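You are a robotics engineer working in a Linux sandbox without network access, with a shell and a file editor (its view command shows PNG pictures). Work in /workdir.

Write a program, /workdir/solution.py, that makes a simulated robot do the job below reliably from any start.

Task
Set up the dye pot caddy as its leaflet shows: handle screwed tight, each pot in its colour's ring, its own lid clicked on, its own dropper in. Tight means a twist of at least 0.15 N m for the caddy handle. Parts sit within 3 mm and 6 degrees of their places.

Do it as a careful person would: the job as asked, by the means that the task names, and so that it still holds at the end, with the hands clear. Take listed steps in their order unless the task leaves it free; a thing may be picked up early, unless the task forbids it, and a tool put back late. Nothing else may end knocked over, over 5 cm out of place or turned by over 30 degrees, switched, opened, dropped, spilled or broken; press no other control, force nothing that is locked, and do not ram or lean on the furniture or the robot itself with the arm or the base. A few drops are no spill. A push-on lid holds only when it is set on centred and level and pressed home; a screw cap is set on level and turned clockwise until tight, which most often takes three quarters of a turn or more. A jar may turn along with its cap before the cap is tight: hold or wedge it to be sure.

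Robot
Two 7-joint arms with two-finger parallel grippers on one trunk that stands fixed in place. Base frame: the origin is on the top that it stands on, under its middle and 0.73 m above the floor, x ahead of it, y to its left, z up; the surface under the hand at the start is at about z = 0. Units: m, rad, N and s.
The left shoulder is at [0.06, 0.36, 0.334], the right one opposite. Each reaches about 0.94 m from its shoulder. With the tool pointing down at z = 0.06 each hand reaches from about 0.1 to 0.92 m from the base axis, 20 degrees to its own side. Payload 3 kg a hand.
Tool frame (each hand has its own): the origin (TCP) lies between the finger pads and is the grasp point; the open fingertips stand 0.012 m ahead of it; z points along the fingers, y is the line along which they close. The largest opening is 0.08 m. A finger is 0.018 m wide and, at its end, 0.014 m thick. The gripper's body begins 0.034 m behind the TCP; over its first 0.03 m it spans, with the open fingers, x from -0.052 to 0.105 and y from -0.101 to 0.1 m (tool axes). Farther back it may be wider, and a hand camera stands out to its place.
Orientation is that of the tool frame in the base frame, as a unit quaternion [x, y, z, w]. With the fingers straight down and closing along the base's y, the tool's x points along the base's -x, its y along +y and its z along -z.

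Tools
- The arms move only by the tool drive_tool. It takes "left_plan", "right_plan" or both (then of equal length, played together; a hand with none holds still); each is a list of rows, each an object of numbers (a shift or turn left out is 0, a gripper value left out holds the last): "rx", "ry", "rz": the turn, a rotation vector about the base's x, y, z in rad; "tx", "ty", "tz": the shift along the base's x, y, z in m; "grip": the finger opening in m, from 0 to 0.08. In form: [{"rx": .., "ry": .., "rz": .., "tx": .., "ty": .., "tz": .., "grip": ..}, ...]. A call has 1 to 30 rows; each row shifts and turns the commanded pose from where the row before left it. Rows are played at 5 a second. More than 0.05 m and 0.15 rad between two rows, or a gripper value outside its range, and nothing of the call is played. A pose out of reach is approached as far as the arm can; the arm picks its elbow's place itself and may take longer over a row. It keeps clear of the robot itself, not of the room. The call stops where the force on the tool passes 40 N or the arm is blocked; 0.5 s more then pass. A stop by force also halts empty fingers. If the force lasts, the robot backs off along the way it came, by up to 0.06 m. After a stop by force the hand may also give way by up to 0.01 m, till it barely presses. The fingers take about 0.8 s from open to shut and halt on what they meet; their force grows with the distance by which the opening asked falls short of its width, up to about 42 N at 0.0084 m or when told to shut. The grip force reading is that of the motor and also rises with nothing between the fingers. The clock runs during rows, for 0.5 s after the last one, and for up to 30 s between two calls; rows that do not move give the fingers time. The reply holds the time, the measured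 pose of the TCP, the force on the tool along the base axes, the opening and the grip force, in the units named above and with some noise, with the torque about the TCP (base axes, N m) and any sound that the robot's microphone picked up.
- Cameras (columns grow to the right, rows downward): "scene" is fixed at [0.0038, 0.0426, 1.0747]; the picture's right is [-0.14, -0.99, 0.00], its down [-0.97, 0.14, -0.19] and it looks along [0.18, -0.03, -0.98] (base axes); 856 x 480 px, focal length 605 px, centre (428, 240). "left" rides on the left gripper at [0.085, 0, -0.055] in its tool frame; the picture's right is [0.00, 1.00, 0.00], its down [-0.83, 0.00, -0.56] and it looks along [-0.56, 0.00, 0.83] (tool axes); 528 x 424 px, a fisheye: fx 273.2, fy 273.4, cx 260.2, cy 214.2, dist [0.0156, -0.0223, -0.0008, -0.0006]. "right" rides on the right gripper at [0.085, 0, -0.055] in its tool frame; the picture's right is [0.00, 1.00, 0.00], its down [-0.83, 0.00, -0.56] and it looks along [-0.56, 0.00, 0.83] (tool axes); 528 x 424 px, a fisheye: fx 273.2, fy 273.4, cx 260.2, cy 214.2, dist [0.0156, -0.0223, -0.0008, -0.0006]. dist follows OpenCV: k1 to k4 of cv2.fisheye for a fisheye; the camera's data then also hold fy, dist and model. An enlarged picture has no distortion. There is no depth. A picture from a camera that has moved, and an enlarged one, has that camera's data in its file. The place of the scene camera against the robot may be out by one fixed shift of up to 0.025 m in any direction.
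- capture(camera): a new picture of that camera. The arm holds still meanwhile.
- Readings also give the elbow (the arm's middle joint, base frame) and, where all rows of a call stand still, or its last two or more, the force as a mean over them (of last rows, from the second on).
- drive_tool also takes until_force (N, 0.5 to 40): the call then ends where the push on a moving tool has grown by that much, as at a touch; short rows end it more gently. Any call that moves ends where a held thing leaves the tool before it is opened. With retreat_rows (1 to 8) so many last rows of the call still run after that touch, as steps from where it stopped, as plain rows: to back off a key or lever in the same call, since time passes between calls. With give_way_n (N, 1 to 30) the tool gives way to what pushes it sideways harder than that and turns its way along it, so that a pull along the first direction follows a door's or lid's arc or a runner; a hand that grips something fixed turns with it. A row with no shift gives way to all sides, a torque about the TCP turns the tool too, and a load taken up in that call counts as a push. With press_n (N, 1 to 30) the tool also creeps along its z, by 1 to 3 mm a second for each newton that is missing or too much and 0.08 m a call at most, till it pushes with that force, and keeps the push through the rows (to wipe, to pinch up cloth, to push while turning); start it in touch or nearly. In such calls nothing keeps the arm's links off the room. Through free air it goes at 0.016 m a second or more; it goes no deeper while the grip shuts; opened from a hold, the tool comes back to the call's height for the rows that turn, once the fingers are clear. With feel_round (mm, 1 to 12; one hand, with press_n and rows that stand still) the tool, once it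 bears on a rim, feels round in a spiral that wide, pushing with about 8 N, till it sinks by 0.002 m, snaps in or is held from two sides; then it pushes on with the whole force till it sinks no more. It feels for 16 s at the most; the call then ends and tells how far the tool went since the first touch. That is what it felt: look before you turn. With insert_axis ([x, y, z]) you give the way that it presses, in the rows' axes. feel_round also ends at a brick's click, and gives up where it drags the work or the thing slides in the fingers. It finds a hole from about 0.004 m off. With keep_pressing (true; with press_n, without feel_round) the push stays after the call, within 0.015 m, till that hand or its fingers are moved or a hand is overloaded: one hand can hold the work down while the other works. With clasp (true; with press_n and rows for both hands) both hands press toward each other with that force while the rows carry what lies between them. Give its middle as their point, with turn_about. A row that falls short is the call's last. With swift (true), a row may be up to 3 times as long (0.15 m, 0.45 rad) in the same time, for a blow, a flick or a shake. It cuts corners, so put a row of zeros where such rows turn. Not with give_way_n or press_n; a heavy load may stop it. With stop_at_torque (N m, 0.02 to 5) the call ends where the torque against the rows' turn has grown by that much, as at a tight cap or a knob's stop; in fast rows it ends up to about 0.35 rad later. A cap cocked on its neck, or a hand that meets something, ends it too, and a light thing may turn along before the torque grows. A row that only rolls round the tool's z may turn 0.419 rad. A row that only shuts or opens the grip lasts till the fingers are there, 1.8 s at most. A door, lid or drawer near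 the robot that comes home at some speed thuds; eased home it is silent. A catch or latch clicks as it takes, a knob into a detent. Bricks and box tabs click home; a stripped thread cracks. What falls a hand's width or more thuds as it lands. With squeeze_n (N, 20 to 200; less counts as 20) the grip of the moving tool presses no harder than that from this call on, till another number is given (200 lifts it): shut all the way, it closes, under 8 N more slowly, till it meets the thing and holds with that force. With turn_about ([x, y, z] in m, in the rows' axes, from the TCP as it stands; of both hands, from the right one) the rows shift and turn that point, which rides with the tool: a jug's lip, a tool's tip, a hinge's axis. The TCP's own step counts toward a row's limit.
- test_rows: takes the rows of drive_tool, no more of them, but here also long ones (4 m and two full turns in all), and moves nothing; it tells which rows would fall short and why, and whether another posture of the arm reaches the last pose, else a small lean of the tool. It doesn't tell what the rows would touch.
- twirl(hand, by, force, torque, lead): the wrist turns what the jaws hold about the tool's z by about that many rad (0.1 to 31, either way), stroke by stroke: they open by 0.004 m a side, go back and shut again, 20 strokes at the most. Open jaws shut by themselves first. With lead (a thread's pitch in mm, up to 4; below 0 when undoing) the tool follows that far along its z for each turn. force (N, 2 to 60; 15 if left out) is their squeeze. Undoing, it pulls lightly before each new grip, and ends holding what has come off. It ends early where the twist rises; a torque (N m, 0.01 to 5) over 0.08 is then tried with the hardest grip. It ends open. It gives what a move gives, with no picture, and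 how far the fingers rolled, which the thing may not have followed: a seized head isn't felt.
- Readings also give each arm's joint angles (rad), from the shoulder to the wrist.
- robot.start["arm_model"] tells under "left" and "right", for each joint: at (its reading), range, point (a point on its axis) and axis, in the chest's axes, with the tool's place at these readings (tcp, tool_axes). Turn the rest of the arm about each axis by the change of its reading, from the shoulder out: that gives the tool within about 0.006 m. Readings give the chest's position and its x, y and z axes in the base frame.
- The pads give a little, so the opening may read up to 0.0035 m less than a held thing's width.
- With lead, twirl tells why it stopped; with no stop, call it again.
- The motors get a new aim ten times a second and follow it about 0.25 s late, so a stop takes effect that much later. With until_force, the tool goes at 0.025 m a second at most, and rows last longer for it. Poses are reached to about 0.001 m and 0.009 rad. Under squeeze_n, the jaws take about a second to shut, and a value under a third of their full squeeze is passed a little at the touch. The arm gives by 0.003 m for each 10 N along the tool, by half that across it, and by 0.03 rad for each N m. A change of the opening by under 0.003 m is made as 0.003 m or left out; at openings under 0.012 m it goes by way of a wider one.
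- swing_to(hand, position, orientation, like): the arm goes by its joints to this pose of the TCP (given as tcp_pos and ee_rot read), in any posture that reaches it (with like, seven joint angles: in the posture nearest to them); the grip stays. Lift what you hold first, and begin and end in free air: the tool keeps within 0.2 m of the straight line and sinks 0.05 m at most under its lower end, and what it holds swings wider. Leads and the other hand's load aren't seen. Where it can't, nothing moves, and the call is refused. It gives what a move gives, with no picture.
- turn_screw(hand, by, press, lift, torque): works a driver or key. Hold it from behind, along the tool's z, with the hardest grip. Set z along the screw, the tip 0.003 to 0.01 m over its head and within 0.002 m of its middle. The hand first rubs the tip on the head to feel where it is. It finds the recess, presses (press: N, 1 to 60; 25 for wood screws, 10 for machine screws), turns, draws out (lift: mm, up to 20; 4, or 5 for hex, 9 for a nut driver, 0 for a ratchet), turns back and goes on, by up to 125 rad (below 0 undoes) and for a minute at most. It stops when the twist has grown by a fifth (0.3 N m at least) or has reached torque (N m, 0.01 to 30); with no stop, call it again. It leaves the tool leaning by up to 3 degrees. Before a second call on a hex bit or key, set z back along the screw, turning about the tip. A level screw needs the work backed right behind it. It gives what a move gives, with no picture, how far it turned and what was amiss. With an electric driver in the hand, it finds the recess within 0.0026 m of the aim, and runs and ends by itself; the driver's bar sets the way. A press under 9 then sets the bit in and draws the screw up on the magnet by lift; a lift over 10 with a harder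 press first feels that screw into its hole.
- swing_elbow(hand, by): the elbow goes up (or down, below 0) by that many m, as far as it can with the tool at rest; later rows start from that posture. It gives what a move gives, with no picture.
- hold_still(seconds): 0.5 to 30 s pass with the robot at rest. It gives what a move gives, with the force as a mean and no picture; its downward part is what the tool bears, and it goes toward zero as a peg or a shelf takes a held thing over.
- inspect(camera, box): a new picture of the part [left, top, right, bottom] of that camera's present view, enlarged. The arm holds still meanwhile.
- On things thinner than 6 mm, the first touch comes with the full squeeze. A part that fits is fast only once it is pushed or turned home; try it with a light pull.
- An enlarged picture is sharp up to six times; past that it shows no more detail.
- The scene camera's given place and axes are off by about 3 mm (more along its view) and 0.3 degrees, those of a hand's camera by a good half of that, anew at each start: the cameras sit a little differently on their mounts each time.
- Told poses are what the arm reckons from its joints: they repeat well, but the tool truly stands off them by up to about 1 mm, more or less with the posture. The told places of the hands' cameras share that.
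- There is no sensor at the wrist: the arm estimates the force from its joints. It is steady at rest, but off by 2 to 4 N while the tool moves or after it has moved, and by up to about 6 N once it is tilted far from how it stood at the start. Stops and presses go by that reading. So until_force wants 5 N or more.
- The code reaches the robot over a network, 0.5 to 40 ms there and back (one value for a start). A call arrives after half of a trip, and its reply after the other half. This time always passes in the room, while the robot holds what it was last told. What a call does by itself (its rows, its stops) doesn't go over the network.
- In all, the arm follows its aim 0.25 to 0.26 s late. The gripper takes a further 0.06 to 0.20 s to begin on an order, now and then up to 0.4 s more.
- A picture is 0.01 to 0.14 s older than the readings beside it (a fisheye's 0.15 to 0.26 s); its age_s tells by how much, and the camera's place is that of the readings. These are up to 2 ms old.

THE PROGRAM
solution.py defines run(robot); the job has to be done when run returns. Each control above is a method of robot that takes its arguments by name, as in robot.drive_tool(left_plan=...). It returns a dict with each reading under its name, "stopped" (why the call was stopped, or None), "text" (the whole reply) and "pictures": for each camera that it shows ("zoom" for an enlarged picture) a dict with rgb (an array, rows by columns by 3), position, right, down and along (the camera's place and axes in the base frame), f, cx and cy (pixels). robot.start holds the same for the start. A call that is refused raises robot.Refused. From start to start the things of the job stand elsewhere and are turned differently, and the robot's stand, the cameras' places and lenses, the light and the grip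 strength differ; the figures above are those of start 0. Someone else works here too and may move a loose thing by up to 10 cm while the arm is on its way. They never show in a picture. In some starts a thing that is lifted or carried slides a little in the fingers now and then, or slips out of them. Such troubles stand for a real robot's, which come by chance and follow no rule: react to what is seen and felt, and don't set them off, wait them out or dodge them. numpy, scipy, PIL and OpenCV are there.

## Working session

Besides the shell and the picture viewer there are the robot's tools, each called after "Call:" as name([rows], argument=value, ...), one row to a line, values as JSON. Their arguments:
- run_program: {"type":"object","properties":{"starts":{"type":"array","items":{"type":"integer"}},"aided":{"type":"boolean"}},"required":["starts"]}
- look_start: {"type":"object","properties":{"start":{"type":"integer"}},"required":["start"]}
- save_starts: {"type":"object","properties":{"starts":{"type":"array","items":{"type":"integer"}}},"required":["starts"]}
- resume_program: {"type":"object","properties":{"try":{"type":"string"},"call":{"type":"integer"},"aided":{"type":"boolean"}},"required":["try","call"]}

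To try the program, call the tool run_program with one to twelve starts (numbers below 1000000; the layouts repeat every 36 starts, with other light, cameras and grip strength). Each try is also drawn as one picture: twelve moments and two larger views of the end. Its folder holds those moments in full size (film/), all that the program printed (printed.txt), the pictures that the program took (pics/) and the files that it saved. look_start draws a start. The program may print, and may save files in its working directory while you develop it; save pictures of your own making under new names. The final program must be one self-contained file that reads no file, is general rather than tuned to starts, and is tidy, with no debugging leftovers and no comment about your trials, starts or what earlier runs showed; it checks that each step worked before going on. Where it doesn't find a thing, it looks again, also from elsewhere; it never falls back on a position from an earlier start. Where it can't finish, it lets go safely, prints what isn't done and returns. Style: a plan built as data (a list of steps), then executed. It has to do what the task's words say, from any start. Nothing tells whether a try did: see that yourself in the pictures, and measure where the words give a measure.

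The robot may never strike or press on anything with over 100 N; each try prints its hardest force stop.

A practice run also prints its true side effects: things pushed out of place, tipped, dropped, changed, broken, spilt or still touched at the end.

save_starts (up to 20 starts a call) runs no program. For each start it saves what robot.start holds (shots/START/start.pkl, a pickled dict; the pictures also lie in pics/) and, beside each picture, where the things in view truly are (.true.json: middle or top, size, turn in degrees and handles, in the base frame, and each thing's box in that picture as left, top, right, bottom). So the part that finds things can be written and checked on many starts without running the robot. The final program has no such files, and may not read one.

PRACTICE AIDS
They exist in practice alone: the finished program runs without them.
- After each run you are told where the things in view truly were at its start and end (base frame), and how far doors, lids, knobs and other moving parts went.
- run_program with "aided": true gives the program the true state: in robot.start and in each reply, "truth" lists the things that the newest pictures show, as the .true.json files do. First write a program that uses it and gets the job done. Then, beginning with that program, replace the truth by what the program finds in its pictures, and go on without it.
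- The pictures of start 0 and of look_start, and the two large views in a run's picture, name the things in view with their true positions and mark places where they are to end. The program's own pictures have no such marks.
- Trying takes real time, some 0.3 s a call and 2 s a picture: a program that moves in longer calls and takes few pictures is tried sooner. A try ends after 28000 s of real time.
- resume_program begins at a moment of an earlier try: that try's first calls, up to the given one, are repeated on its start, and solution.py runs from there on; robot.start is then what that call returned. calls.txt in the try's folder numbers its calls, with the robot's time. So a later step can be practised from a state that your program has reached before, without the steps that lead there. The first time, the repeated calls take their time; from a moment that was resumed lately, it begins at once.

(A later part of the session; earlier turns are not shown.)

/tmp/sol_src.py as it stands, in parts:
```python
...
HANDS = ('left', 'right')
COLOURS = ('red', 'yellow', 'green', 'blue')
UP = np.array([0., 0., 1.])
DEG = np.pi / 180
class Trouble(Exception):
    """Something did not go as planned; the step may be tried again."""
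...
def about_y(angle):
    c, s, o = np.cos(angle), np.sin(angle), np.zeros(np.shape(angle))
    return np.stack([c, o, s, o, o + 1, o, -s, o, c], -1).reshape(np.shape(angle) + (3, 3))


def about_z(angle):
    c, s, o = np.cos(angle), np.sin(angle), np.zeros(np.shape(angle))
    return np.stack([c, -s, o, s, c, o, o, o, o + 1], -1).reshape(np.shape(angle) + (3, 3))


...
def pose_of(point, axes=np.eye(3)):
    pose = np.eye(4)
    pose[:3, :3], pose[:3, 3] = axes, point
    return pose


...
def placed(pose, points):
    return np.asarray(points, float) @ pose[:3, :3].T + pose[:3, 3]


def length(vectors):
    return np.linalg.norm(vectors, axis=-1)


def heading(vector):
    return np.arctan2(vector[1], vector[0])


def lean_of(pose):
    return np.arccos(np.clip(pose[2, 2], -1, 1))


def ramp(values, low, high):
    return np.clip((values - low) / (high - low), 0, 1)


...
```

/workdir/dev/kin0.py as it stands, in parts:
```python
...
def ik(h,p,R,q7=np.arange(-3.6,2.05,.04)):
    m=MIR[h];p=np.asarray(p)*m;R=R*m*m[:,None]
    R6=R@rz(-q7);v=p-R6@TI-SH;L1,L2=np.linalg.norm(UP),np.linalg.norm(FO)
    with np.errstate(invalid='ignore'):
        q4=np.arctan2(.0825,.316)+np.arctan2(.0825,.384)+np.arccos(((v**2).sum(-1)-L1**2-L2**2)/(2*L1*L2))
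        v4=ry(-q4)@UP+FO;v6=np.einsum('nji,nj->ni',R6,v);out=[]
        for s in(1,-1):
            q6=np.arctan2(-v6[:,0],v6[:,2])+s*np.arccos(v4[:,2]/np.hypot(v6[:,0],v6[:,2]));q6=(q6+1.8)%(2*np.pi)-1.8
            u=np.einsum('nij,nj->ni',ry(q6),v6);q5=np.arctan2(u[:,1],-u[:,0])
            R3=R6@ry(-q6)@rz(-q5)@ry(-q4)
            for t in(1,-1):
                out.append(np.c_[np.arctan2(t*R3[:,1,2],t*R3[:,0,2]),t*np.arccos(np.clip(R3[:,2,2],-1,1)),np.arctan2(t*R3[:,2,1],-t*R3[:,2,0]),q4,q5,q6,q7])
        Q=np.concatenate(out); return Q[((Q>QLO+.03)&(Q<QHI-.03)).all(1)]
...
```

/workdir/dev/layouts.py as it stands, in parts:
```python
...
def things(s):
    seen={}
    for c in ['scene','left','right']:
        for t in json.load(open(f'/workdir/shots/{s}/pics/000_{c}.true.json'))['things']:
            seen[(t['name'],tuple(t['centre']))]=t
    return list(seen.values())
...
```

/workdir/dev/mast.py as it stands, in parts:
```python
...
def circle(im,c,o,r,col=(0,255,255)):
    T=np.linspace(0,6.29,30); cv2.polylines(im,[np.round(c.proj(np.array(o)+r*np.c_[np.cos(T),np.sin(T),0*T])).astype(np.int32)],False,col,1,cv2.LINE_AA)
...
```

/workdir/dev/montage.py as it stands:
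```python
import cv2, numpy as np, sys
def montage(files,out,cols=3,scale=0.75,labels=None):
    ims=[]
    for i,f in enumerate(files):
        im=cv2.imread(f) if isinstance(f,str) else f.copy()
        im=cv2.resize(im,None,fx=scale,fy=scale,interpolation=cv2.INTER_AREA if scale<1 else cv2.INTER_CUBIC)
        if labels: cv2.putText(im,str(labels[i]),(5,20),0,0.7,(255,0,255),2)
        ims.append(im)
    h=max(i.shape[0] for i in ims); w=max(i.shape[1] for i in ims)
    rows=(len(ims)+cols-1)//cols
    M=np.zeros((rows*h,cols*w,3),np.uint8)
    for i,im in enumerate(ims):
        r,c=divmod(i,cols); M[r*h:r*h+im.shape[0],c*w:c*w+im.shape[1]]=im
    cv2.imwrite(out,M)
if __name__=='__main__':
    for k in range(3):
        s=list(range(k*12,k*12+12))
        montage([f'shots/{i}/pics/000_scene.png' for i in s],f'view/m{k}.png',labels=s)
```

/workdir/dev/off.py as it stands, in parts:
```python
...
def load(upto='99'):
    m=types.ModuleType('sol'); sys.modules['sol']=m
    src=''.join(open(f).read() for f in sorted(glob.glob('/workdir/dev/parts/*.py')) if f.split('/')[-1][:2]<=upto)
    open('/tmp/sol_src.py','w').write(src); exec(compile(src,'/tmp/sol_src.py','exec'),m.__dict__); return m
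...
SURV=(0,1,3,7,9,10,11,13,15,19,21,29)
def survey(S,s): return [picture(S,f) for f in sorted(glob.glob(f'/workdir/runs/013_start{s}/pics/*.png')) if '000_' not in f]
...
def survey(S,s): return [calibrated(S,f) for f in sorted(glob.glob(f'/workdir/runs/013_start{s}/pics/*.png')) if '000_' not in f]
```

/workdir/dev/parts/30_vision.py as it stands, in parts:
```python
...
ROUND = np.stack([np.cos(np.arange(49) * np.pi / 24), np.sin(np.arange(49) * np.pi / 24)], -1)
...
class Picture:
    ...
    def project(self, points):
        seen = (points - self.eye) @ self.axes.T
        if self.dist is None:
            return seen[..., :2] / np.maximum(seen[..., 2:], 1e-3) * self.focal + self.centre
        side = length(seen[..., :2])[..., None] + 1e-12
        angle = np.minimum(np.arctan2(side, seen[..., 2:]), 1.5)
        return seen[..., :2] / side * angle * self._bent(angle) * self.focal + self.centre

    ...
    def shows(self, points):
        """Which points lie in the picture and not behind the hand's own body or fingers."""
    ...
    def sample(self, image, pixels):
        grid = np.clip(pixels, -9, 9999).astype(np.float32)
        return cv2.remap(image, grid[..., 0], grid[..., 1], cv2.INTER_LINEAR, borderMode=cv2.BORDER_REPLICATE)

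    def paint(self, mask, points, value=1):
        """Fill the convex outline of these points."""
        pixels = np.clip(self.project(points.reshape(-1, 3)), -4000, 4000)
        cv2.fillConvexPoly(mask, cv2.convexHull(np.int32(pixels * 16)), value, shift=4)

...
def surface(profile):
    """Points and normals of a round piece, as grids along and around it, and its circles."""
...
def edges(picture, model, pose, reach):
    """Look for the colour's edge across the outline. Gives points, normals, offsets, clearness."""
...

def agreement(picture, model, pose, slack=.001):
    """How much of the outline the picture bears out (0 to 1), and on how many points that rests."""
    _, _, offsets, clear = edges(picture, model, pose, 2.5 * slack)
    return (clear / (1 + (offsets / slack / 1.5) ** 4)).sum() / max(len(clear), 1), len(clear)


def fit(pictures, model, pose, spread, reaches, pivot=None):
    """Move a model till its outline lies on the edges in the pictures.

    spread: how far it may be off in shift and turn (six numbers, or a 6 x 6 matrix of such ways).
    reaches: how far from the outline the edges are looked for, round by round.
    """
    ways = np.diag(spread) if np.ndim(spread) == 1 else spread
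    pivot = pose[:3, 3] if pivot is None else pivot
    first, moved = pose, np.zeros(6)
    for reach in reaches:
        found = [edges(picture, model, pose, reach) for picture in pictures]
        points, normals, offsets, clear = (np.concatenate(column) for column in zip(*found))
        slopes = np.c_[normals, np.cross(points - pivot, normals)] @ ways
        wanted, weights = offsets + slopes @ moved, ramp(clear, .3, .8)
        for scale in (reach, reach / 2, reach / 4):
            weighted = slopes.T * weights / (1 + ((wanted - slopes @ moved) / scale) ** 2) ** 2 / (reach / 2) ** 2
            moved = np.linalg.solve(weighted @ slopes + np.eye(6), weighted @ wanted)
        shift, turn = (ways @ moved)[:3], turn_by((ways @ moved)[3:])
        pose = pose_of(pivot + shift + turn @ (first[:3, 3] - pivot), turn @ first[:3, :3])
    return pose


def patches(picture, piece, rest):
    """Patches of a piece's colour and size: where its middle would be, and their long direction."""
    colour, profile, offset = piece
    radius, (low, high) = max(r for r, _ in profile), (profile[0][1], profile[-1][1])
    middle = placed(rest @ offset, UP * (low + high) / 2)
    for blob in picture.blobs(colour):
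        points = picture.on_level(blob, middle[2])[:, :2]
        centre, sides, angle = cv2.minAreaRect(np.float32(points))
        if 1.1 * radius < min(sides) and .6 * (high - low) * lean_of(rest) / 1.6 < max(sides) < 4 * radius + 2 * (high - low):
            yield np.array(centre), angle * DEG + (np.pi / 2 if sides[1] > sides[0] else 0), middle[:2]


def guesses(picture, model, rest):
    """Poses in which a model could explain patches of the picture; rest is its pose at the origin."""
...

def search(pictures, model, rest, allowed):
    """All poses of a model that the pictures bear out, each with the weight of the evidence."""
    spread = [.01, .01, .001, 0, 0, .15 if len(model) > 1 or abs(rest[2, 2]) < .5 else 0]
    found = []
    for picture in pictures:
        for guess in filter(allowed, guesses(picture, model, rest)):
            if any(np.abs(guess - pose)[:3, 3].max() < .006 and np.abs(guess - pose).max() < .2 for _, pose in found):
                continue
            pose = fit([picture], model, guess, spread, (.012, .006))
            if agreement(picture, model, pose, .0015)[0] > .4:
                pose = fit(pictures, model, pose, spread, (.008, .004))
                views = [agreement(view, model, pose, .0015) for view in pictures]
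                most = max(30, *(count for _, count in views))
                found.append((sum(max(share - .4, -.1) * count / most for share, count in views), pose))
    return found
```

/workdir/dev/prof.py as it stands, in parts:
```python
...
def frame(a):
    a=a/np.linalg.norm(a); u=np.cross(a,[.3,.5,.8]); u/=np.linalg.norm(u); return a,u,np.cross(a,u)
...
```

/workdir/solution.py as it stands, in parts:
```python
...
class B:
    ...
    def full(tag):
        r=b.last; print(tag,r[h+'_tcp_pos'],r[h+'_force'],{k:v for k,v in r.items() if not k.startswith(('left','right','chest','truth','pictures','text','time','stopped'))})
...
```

View /workdir/view/t.png

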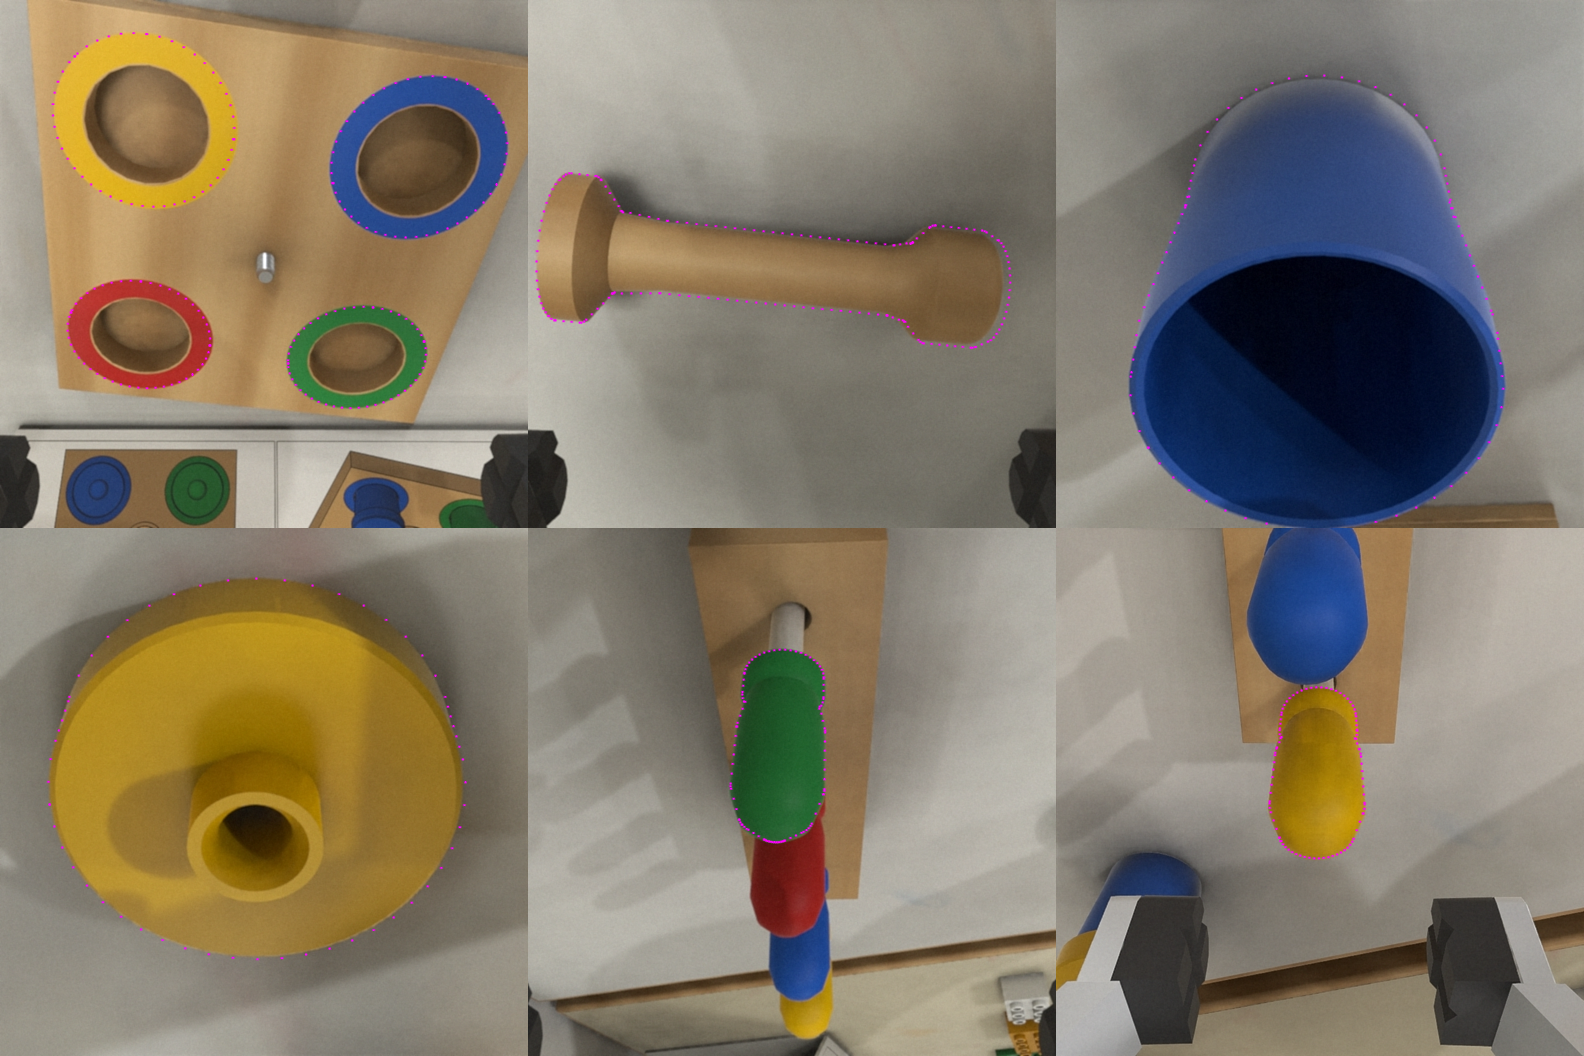

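```bash
cd /workdir; cat > dev/parts/20_things.py <<'E'
# -------------------------------------------------------------------------------------- the things

@dataclass(frozen=True)
class Kind:
    """A kind of round part. Heights on a part count from its lower end."""
    profile: tuple      # (radius, height) along its coloured outline
    grip: float         # height at which it is taken
    ledge: float        # height under which the fingertips cannot go
    width: float        # finger gap when it is held
    opening: float      # finger gap on the way to it
    squeeze: float
    stands: float       # height of its lower end above the table while it waits
    lies: tuple         # the same, and the rise of its axis, when it is on its side
    entry: float        # height of its lower end where it meets its place in the caddy
    seat: float         # the same when it is home

    @property
    def radius(self):
        return max(radius for radius, _ in self.profile)

    @property
    def height(self):
        return self.profile[-1][1]


KINDS = {
    'handle': Kind(profile=((.021, 0), (.022, .001), (.022, .008), (.0122, .016), (.0105, .030), (.0105, .097),
                            (.013, .104), (.0178, .110), (.0178, .126), (.015, .131), (.009, .134)),
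                   grip=.119, ledge=0., width=.0345, opening=.060, squeeze=200,
                   stands=0., lies=(.022, -2 * DEG), entry=.038, seat=.028),
    'pot': Kind(profile=((.0205, 0), (.0223, .004), (.0229, .018), (.0255, .048), (.0258, .052), (.0256, .058)),
                grip=.046, ledge=0., width=.0496, opening=.074, squeeze=25,
                stands=0., lies=(.023, 4 * DEG), entry=.024, seat=.008),
    'lid': Kind(profile=((.0288, 0), (.0289, .011), (.028, .012), (.009, .012), (.009, .022)),
                grip=.017, ledge=.011, width=.0168, opening=.040, squeeze=30,
                stands=0., lies=None, entry=.066, seat=.057),
    'dropper': Kind(profile=((.0102, .061), (.0104, .068), (.0094, .070), (.0104, .077), (.0106, .095),
                             (.0082, .102), (.003, .106)),
                    grip=.085, ledge=0., width=.0205, opening=.040, squeeze=20,
                    stands=.005, lies=(.006, 3 * DEG), entry=.079, seat=.018),
}
BOARD_HALF, BOARD_TOP, RING_RADIUS = .098, .024, .0357
RINGS = {'yellow': (.055, .055), 'blue': (.055, -.055), 'green': (-.055, -.055), 'red': (-.055, .055)}


def disc(radius, height=0.):
    return (radius, height - .0002), (radius, height)


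def stack(kinds):
    """The profile of a ring with these parts on it."""
    profile = disc(RING_RADIUS, BOARD_TOP)
    for kind in map(KINDS.get, kinds):
        upper = tuple((r, z + kind.seat) for r, z in kind.profile if z + kind.seat > BOARD_TOP)
        profile = tuple(point for point in profile if point[1] <= upper[0][1] + 1e-6) + upper
    return profile


# A model is a list of round pieces: (colour, profile, pose of the piece in the model). The leaflet, a
# tent of card, is known by the four lids in its view from above; its origin is the middle of its front edge.
LEAFLET_HALF, LEAFLET_TOP, LEAFLET_LEAN, LEAFLET_TO_WALL = .21, .265, 27 * DEG, .215
LEAFLET = [(colour, disc(.0177), pose_of([height * np.tan(LEAFLET_LEAN), across, height],
                                         about_y(LEAFLET_LEAN - np.pi / 2)))
           for colour, across, height in (('blue', -.1545, .036), ('green', -.096, .036),
                                          ('yellow', -.1545, .089), ('red', -.096, .089))]


@dataclass(eq=False)
class Part:
    kind: str
    colour: str
    pose: np.ndarray = None     # None while it is held or its place is not known
    home: bool = False          # it is in its place in the caddy

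    def __str__(self):
        return self.kind if self.kind == 'handle' else f'{self.colour} {self.kind}'

    @property
    def spec(self):
        return KINDS[self.kind]

    @property
    def model(self):
        return [(self.colour, self.spec.profile, np.eye(4))]

    @property
    def lying(self):
        return lean_of(self.pose) > 45 * DEG

    def rests(self):
        """The ways in which it can rest at the origin."""
        yield pose_of(UP * self.spec.stands)
        if self.spec.lies:
            yield pose_of(UP * self.spec.lies[0], about_y(np.pi / 2 - self.spec.lies[1]))


E
python - <<'E'
p='/workdir/dev/parts/30_vision.py'; s=open(p).read()
a=s.index('def agreement'); b=s.index('def fit(')
s=s[:a]+'''def agreement(picture, model, pose, slack):
    """How much of a model's outline the picture bears out, from 0 to 1."""
    points, _, offsets, clear = edges(picture, model, pose, 2.5 * slack)
    slack = np.maximum(slack, 1.2 * length(points - picture.eye) / picture.focal[0])
    return (clear / (1 + (offsets / slack / 1.5) ** 4)).sum() / max(len(clear), 10)


def share_in_view(picture, model, pose):
    return np.mean([picture.shows(placed(pose @ offset, surface(profile)[2])).mean() for _, profile, offset in model])


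'''+s[b:]
a=s.index('def search(')
s=s[:a]+'''def search(pictures, model, rest, allowed):
    """All poses of a model that the pictures bear out, each with the weight of the evidence."""
    spread = np.array([.01, .01, .001, 0, 0, .15 if len(model) > 1 or abs(rest[2, 2]) < .5 else 0])
    found = []
    for picture in pictures:
        for guess in filter(allowed, guesses(picture, model, rest)):
            if any(np.abs(guess - pose)[:3, 3].max() < .008 and np.abs(guess - pose).max() < .2 for _, pose in found):
                continue
            pose = fit([picture], model, guess, spread, (.012, .006))
            if agreement(picture, model, pose, .0015) < .4:
                continue
            pose, weight = fit(pictures, model, pose, spread, (.008, .005)), 0.
            for view in pictures:
                share = share_in_view(view, model, pose)
                if share > .3:
                    own = fit([view], model, pose, spread / 10, (.005,))
                    weight += max(agreement(view, model, own, .0015) - .45, -.12) * share ** 2
            found.append((weight, pose))
    return found


'''
s=s.replace('''    radius, (low, high) = max(r for r, _ in profile), (profile[0][1], profile[-1][1])
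    middle = placed(rest @ offset, UP * (low + high) / 2)
''','''    radius, low, high = max(r for r, _ in profile), profile[0][1], profile[-1][1]
    middle = placed(rest @ offset, UP * (low + high) / 2)
''').replace('''        if 1.1 * radius < min(sides) and .6 * (high - low) * lean_of(rest) / 1.6 < max(sides) < 4 * radius + 2 * (high - low):
''','''        if 1.1 * radius < min(sides) and max(sides) < 4 * radius + 2 * (high - low):
''')
open(p,'w').write(s)
E
cat > dev/parts/40_world.py <<'E'
# -------------------------------------------------------------------------- what stands on the table

def solid(centre, top, half=(0., 0.), radius=0., yaw=0., taper=0.):
    """A rounded box that stands on the table; with taper it narrows upward like a tent."""
    return [centre[0], centre[1], np.cos(yaw), np.sin(yaw), *half, radius, top, taper]


def distance_to(solids, points):
    """The distance from each point to the nearest solid, below 0 inside one."""
    x, y, cos, sin, half_u, half_v, radius, top, taper = np.array(solids, np.float32).T
    points = np.asarray(points, np.float32)
    dx, dy, z = points[..., :1] - x, points[..., 1:2] - y, points[..., 2:]
    u = (np.abs(dx * cos + dy * sin) - half_u + taper * z) / np.hypot(1, taper)
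    v = np.abs(dy * cos - dx * sin) - half_v
    side = np.hypot(np.maximum(u, 0), np.maximum(v, 0)) + np.minimum(np.maximum(u, v), 0) - radius
    over = z - top
    return (np.hypot(np.maximum(side, 0), np.maximum(over, 0)) + np.minimum(np.maximum(side, over), 0)).min(-1)


def corners_of(one, margin):
    x, y, cos, sin, half_u, half_v, radius, top, taper = one
    rim = ROUND[1::3]
    flats = [(np.sign(rim) * [half_u - taper * z, half_v] + rim * (radius + margin), z) for z in (0, top + margin)]
    return np.concatenate([np.c_[flat @ [[cos, sin], [-sin, cos]] + [x, y], np.full(len(rim), z)] for flat, z in flats])


def solid_of(part, pose):
    ends = placed(pose, [[0, 0, 0], [0, 0, part.spec.height]])
    radius = part.spec.radius if part.kind != 'handle' or lean_of(pose) > 45 * DEG else .019
    top = ends[:, 2].max() + radius * np.sin(lean_of(pose))
    return solid(ends.mean(0), top, (length((ends[1] - ends[0])[:2]) / 2, 0), radius, heading(ends[1] - ends[0]))


def tent(front, half):
    depth = LEAFLET_TOP * np.tan(LEAFLET_LEAN)
    return solid(placed(front, [depth, 0, 0]), LEAFLET_TOP, (depth, half), .003, heading(front[:, 0]),
                 np.tan(LEAFLET_LEAN))


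def strange_pixels(picture, known, colours):
    """The pixels of these colours that none of the known solids accounts for."""
    strange = np.uint8(np.max([picture.maps[colour] for colour in colours], 0) > .5)
    for one in known:
        corners = corners_of(one, .008)
        if picture.shows(corners).any() or picture.shows(corners.mean(0)):
            picture.paint(strange, corners, 0)
    return cv2.morphologyEx(strange, cv2.MORPH_OPEN, np.ones((3, 3)))


def taken_up(pictures, known, colours, points):
    """Which points lie on something strange in nearly all the pictures that show them."""
    votes, views = np.zeros(points.shape[:-1]), np.zeros(points.shape[:-1])
    for picture in pictures:
        strange = cv2.dilate(strange_pixels(picture, known, colours), np.ones((7, 7)))
        shown = picture.shows(points)
        votes += shown * picture.sample(strange, picture.project(points).reshape(len(points), -1, 2)).reshape(shown.shape)
        views += shown
    return (votes > .7 * views) & (votes > 0)


class World:
    """Where the parts, the caddy, the leaflet and all other things are."""

    def __init__(self):
        self.handle = Part('handle', 'wood')
        self.parts = [self.handle] + [Part(kind, colour) for kind in ('pot', 'lid', 'dropper') for colour in COLOURS]
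        self.caddy = self.leaflet = None
        self.others = [solid((.4, 0), .15, (.4, 1.2)), solid((.65, 0), .28, (.22, 1.2))]    # till they are seen

    def part(self, kind, colour):
        return next(part for part in self.parts if (part.kind, part.colour) == (kind, colour))

    def caddy_model(self, colours=COLOURS):
        return [(colour, stack(part.kind for part in self.parts if part.home and part.colour == colour),
                 pose_of([*RINGS[colour], 0])) for colour in colours]

    def place_of(self, part):
        """The pose of a part when it is home."""
        return self.caddy @ pose_of([*RINGS.get(part.colour, (0, 0)), part.spec.seat])

    def known(self, but=None):
        solids = [solid_of(part, self.place_of(part) if part.home else part.pose) for part in self.parts
                  if part is not but and (part.home or part.pose is not None)]
        if self.caddy is not None:
            solids.append(solid(self.caddy[:, 3], BOARD_TOP, (BOARD_HALF, BOARD_HALF), yaw=heading(self.caddy[:, 0])))
        if self.leaflet is not None:
            solids.append(tent(self.leaflet, LEAFLET_HALF))
        return solids

    def solids(self, but=None):
        wall = [] if self.leaflet is None else [solid((self.leaflet[0, 3] + LEAFLET_TO_WALL + .5, 0), 2., (.5, 2.))]
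        return self.known(but) + self.others + wall + ROBOT_STAND

    def read(self, pictures, held=None):
        """Find everything anew in pictures of the whole table."""
        def best(found, earlier):
            weight, pose = max(found, key=lambda one: one[0], default=(0, None))
            return pose if weight > .15 else earlier

        def open_to_parts(pose):
            point = pose[:3, 3] * [1, 1, 0]
            return -.1 < point[0] < .8 and abs(point[1]) < .7 and distance_to(closed, point) > 0

        self.leaflet = best(search(pictures, LEAFLET, np.eye(4), lambda pose: pose[0, 0] > .7), self.leaflet)
        closed = ROBOT_STAND[:1] + ([] if self.leaflet is None else [tent(self.leaflet, LEAFLET_HALF)])
        self.caddy = best(search(pictures, self.caddy_model(), np.eye(4), open_to_parts), self.caddy)
        if self.caddy is None or self.leaflet is None:
            raise Trouble('the caddy or its leaflet is not in sight')
        loose = [part for part in self.parts if not part.home and part is not held]
        for part in loose:
            part.pose = None
        closed = self.known()
        found = [(weight, pose, part) for part in loose for rest in part.rests()
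                 for weight, pose in search(pictures, part.model, rest, open_to_parts)]
        for weight, pose, part in sorted(found, key=lambda one: -one[0]):
            middle = placed(pose, UP * (part.spec.profile[0][1] + part.spec.height) / 2)
            if weight > .15 and part.pose is None and distance_to(self.known(), middle) > .004:
                part.pose = pose
        self.others = self.leaflets_beside(pictures)
        self.others += self.clutter(pictures)

    def leaflets_beside(self, pictures):
        """Tents for the leaflets of other jobs, which stand in one row with ours."""
        tents = []
        for side in (1, -1):
            across, height = np.meshgrid(side * np.arange(LEAFLET_HALF + .06, .9, .01), np.arange(.03, .22, .01))
            points = self.leaflet[:3, 3] + np.stack([height * np.tan(LEAFLET_LEAN), across, height], -1)
            drawn = np.flatnonzero(taken_up(pictures, self.known(), COLOURS, points).sum(0) > 1)
            edge = across[0, drawn[0] if len(drawn) else -1]
            tents.append(tent(pose_of(self.leaflet[:3, 3] + [0, edge + side * .35, 0]), .4))
        return tents

    def clutter(self, pictures):
        """Boxes round all other coloured or wooden things."""
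        step = .01
        grid = np.stack(np.meshgrid(np.arange(0, .7, step), np.arange(-.8, .8, step), np.arange(.015, .13, step),
                                    indexing='ij'), -1)
        taken = taken_up(pictures, self.known() + self.others, COLOURS + ('wood',), grid)
        tops, boxes = (taken * grid[..., 2]).max(-1), []
        for level in (.01, .05, .09):
            count, labels = cv2.connectedComponents(np.uint8(tops > level))
            for label in range(1, count):
                cells = labels == label
                top = min(tops[cells].max(), level + .04) + step / 2
                if taken[cells].sum() > 3:
                    centre, sides, angle = cv2.minAreaRect(np.float32(grid[..., 0, :2][cells]))
                    boxes.append(solid(centre, top, np.array(sides) / 2, step / 4, angle * DEG))
        return boxes


E
cat > dev/parts/35_body.py <<'E'
E
rm dev/parts/35_body.py
cat > dev/parts/50_body.py <<'E'
# -------------------------------------------------------------------------------- the robot's body

# The right arm; the left one is its mirror image at the same joint readings.
SHOULDER, UPPER_ARM, FOREARM, TO_TCP = np.array([[.06, -.36, .334], [.0825, 0, .316], [-.0825, 0, .384],
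                                                 [-.088, 0, .207]])
CHAIN = ((SHOULDER, 2), (0, 1), (0, 2), (UPPER_ARM, 1), (FOREARM, 2), (0, 1), (TO_TCP, 2))    # offset, axis
LOWEST = np.array([-2.80, -1.66, -2.80, .75, -2.80, -.50, -3.58])
HIGHEST = np.array([2.80, 1.66, 2.80, 2.99, 2.80, 2.20, 2.01])
EASY = np.array([.3, .1, 0., 2.2, 0., .8, -.8])
PARKED = np.array([-1.1, -.3, 0., 2., 0., 1.44, 0.])
FINGERS_DOWN = np.diag([-1., 1., -1.])
CAMERA = np.array([.085, 0, -.055])


def beads(a, b, count, radius):
    return np.c_[np.linspace(a, b, count), np.full(count, radius)]


# Balls (x, y, z, radius) that cover the links, each in the frame of its joint.
ARM_BALLS = {
    1: beads((0, -.07, 0), (0, .07, 0), 3, .07),
    2: beads((0, 0, .08), (.03, 0, .26), 4, .075),
    3: np.r_[beads((0, -.06, 0), (0, .06, 0), 2, .075), beads((-.0825, 0, .08), (-.0825, 0, .3), 4, .072)],
    4: beads((0, -.055, 0), (0, .055, 0), 3, .068),
    5: beads((-.088, 0, -.035), (-.088, 0, .085), 5, .053),
}
HAND_BALLS = np.r_[
    beads((0, -.082, -.054), (0, .082, -.054), 11, .021), beads((0, -.072, -.080), (0, .072, -.080), 7, .033),
    beads((.011, -.094, -.043), (.011, .094, -.043), 2, .01), beads((-.011, -.094, -.043), (-.011, .094, -.043), 2, .01),
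    beads((0, -.07, -.125), (0, .07, -.125), 3, .035), beads((-.038, 0, -.066), (-.038, 0, -.078), 2, .018),
    beads((.05, 0, -.085), (.07, 0, -.08), 2, .012), [(.09, 0, -.074, .024)]]
FINGER_BALLS = np.array([(0, .007, .003, .0105), (0, .011, -.012, .012), (0, .018, -.026, .013)])
ROBOT_STAND = [solid((0, 0), .07, radius=.06), solid((-.031, 0), .115, (.099, .028), .01)] + [
    one for y in (.36, -.36) for one in (solid((.043, y), .06, (.077, .095), .01), solid((.06, y), .16, radius=.085),
                                         solid((.06, y), .34, radius=.07))]
MAST_BALLS = beads((-.01, 0, .1), (-.17, 0, .85), 20, .045)


def mirrored(hand, poses):
    signs = np.array([1, 1 if hand == 'right' else -1, 1, 1])
    return poses * signs * signs[:, None]


def link_poses(hand, joints):
    """The frames of the seven joints, the last of them the tool's, for a batch of postures."""
    pose, poses = np.eye(4), []
    for angles, (offset, axis) in zip(np.atleast_2d(joints).T, CHAIN):
        step = np.tile(pose_of(offset), (len(angles), 1, 1))
        step[:, :3, :3] = (about_y if axis == 1 else about_z)(angles)
        pose = pose @ step
        poses.append(pose)
    return mirrored(hand, np.array(poses))


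def within_limits(joints):
    return ((joints > LOWEST) & (joints < HIGHEST)).all(-1)


def strain(joints):
    """How awkward postures are: far from the easy one, or near the end of a joint's range."""
    room = np.minimum(joints - LOWEST, HIGHEST - joints)
    return ((joints - EASY) ** 2 @ [.1, .15, .2, .1, .2, .1, .02]) + (ramp(room, .3, 0) ** 2).sum(-1) * .6


def postures(hand, tool):
    """All postures that put the tool at a pose, one for each step of the last joint."""
    tool = mirrored(hand, tool)
    q7 = np.arange(LOWEST[6], HIGHEST[6], .03)
    flange = tool[:3, :3] @ about_z(-q7)
    to_wrist = tool[:3, 3] - flange @ TO_TCP - SHOULDER
    upper, fore, found = length(UPPER_ARM), length(FOREARM), []
    with np.errstate(invalid='ignore'):
        q4 = (np.arctan2(UPPER_ARM[0], UPPER_ARM[2]) - np.arctan2(FOREARM[0], FOREARM[2])
              + np.arccos((length(to_wrist) ** 2 - upper ** 2 - fore ** 2) / (2 * upper * fore)))
        in_forearm, in_flange = about_y(-q4) @ UPPER_ARM + FOREARM, np.einsum('nji,nj->ni', flange, to_wrist)
        swing = np.arccos(in_forearm[:, 2] / np.hypot(in_flange[:, 0], in_flange[:, 2]))
        for wrist, side in itertools.product((1, -1), repeat=2):
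            q6 = (np.arctan2(-in_flange[:, 0], in_flange[:, 2]) + wrist * swing + 2) % (2 * np.pi) - 2
            turned = np.einsum('nij,nj->ni', about_y(q6), in_flange)
            q5 = np.arctan2(turned[:, 1], -turned[:, 0])
            arm = flange @ about_y(-q6) @ about_z(-q5) @ about_y(-q4)
            found.append(np.c_[np.arctan2(side * arm[:, 1, 2], side * arm[:, 0, 2]), side * np.arccos(arm[:, 2, 2]),
                               np.arctan2(side * arm[:, 2, 1], -side * arm[:, 2, 0]), q4, q5, q6, q7])
        found = np.concatenate(found)
        return found[within_limits(found)]


def follow(hand, joints, tools):
    """The postures reached by moving the tool to nearby poses with the least joint motion, and which are good."""
    tools = mirrored(hand, tools)
    for _ in range(5):
        frames = link_poses('right', joints)
        turn = Rotation.from_matrix(tools[..., :3, :3] @ frames[6, :, :3, :3].swapaxes(1, 2)).as_rotvec()
        miss = np.c_[tools[..., :3, 3] - frames[6, :, :3, 3], .3 * turn]
        axes = np.array([frame[:, :3, axis] for frame, (_, axis) in zip(frames, CHAIN)])
        slopes = np.concatenate([np.cross(axes, frames[6, :, :3, 3] - frames[..., :3, 3]), .3 * axes], -1).swapaxes(0, 1)
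        joints = joints + (slopes @ np.linalg.solve(slopes.swapaxes(1, 2) @ slopes + 1e-4 * np.eye(6), miss[..., None]))[..., 0]
    return joints, (length(miss) < .001) & within_limits(joints)


def moved_balls(frames, balls):
    centres = balls[:, :3] @ frames[:, :3, :3].swapaxes(1, 2) + frames[:, None, :3, 3]
    return np.concatenate([centres, np.broadcast_to(balls[:, 3:], centres[..., :1].shape)], -1)


def finger_balls(gap):
    one = FINGER_BALLS + [0, gap / 2, 0, 0]
    return np.r_[one, one * [1, -1, 1, 1]]


def load_balls(part, in_hand):
    balls = beads(UP * .01, UP * (part.spec.height - .01), 1 + int(part.spec.height / .025), part.spec.radius + .002)
    return moved_balls(in_hand[None], balls)[0]


def apart(ones, others):
    """The least distance between two sets of balls."""
    between = ones[..., :, None, :].astype(np.float32) - (others * [1, 1, 1, -1])[..., None, :, :].astype(np.float32)
    return (length(between[..., :3]) - between[..., 3]).min((-1, -2))


class Room:
    """The free room round one arm, while the other one stands still."""

    def __init__(self, hand, solids, other_joints, gap, load=np.zeros((0, 4))):
        self.hand, self.solids = hand, solids
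        self.tips = np.r_[finger_balls(gap), load]
        other = link_poses(HANDS[1 - HANDS.index(hand)], other_joints)
        self.fixed = np.concatenate([MAST_BALLS] + [moved_balls(other[k], balls)[0] for k, balls in ARM_BALLS.items()]
                                    + [moved_balls(other[6], np.array([(0, 0, -.06, .13)]))[0]])

    def of_hand(self, tools):
        balls = moved_balls(tools, np.r_[HAND_BALLS, self.tips])
        over_table = (balls[..., 2] - balls[..., 3])[:, :len(HAND_BALLS)].min(1)
        return np.minimum((distance_to(self.solids, balls[..., :3]) - balls[..., 3]).min(1), over_table)

    def of_arm(self, joints):
        frames = link_poses(self.hand, joints)
        links = [moved_balls(frames[k], balls) for k, balls in ARM_BALLS.items()]
        near, far = np.concatenate(links[:2], 1), np.concatenate(links[2:], 1)
        end = np.concatenate(links[3:] + [moved_balls(frames[6], np.r_[HAND_BALLS[::2], HAND_BALLS[-1:], self.tips])], 1)
        return np.min([self.of_hand(frames[6]), apart(end, near), apart(np.concatenate([near, far, end], 1), self.fixed),
                       (np.minimum(distance_to(self.solids, far[..., :3]), far[..., 2]) - far[..., 3]).min(1)], 0)


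E
cat > /tmp/t5.py <<'E'
import sys,time; sys.path.insert(0,'dev')
from off import *
S=load('50'); ims=[]
def plan_view(W,T=()):
    im=np.full((330,640,3),255,np.uint8); px=lambda p:np.int32(np.c_[320-p[:,1]*380,300-p[:,0]*380])
    for one in sorted(W.solids(),key=lambda o:o[7]):
        c=S.corners_of(one,0)[:16]; g=int(np.clip(235-one[7]*1300,60,255)); cv2.fillConvexPoly(im,cv2.convexHull(px(c)),(g,g,g) if one in W.known() else (255,g,g))
    for p in W.parts:
        if p.pose is not None: cv2.circle(im,tuple(px(p.pose[None,:2,3])[0]),4,dict(red=(0,0,255),green=(0,160,0),blue=(255,0,0),yellow=(0,200,255),wood=(40,90,140))[p.colour],-1)
    return im
if __name__=='__main__':
  for s in SURV:
    P=survey(S,s); T=things(s); t0=time.time(); W=S.World(); W.read(P); o=[]
    for p in W.parts:
        n={'handle':'caddy handle','pot':'dye pot','lid':'pot lid','dropper':'dropper'}[p.kind]
        o.append('none' if p.pose is None else '%.0f'%(1e3*min(np.hypot(*(S.placed(p.pose,[0,0,p.spec.height/2])[:2]-t['centre'][:2])) for t in T if t['name']==n))+('L' if p.lying else ''))
    t=[t for t in T if t['name']=='dye pot caddy leaflet'][0]; h=[t for t in T if t['name']=='caddy handle'][0]
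    print(s,*o,'| hyaw %.0f'%((np.degrees(S.heading(W.handle.pose[:,2]))-h['yaw']+180)%360-180),'leaf',((S.placed(W.leaflet,[.0965,0,0])[:2]-t['centre'][:2])*1e3).round(),'%.1f'%(np.degrees(S.heading(W.leaflet[:,0]))-90-t['yaw']),len(W.others),'t %.1f'%(time.time()-t0))
    ims.append(plan_view(W))
  montage(ims,'view/t.png',cols=3,scale=1,labels=SURV)
E
python /tmp/t5.py
```

```text
0 1L 0 1 2 1 1 0 2 1 1 0 1 2 | hyaw 1 leaf [-1.  0.] -0.1 29 t 6.9
1 1L 0 0 1 0 1 1 1 1 1 2 1 0 | hyaw 0 leaf [-1. -1.] -0.0 27 t 6.2
3 2L 1 1 2 2 1 123 0 1 1 2 1 1 | hyaw -0 leaf [-2. -2.] 0.1 27 t 6.9
7 4L 2 3 2 2 1 3 1 3 0 3 1 2 | hyaw -0 leaf [ 1. -0.] -0.1 31 t 6.4
9 1L 1 2 1 3 2 130 3 2 2 3 2 3 | hyaw 0 leaf [-3.  0.] 0.5 28 t 6.3
10 1L 1 1 5 1 2 2 3 2 1 3 0 0 | hyaw 0 leaf [-2. -1.] -0.1 26 t 7.3
11 2L 1 1 1 2 1 348 1 0 1 2 1 0 | hyaw 1 leaf [-2. -1.] 0.3 29 t 6.5
13 2L 2 1 2 1 1 1 1 1 1 2 1 0 | hyaw -1 leaf [-0.  1.] 0.0 31 t 6.6
15 1L 1 1 333 1 0 112 2 1 0 2 1 1 | hyaw 0 leaf [-0.  0.] 0.3 29 t 7.6
19 3L 12L 2 3 222 2 2 1 2 2 2 1 1 | hyaw -0 leaf [-1. -1.] 0.4 30 t 7.0
21 1L 0 1 1 2 1 0 1 1 1 3 1 2 | hyaw 0 leaf [-1.  1.] 0.1 27 t 7.1
29 1L 1 1 1 1 1 1 1 1 1 0 0 1 | hyaw -0 leaf [-0. -1.] -0.3 34 t 7.3
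```

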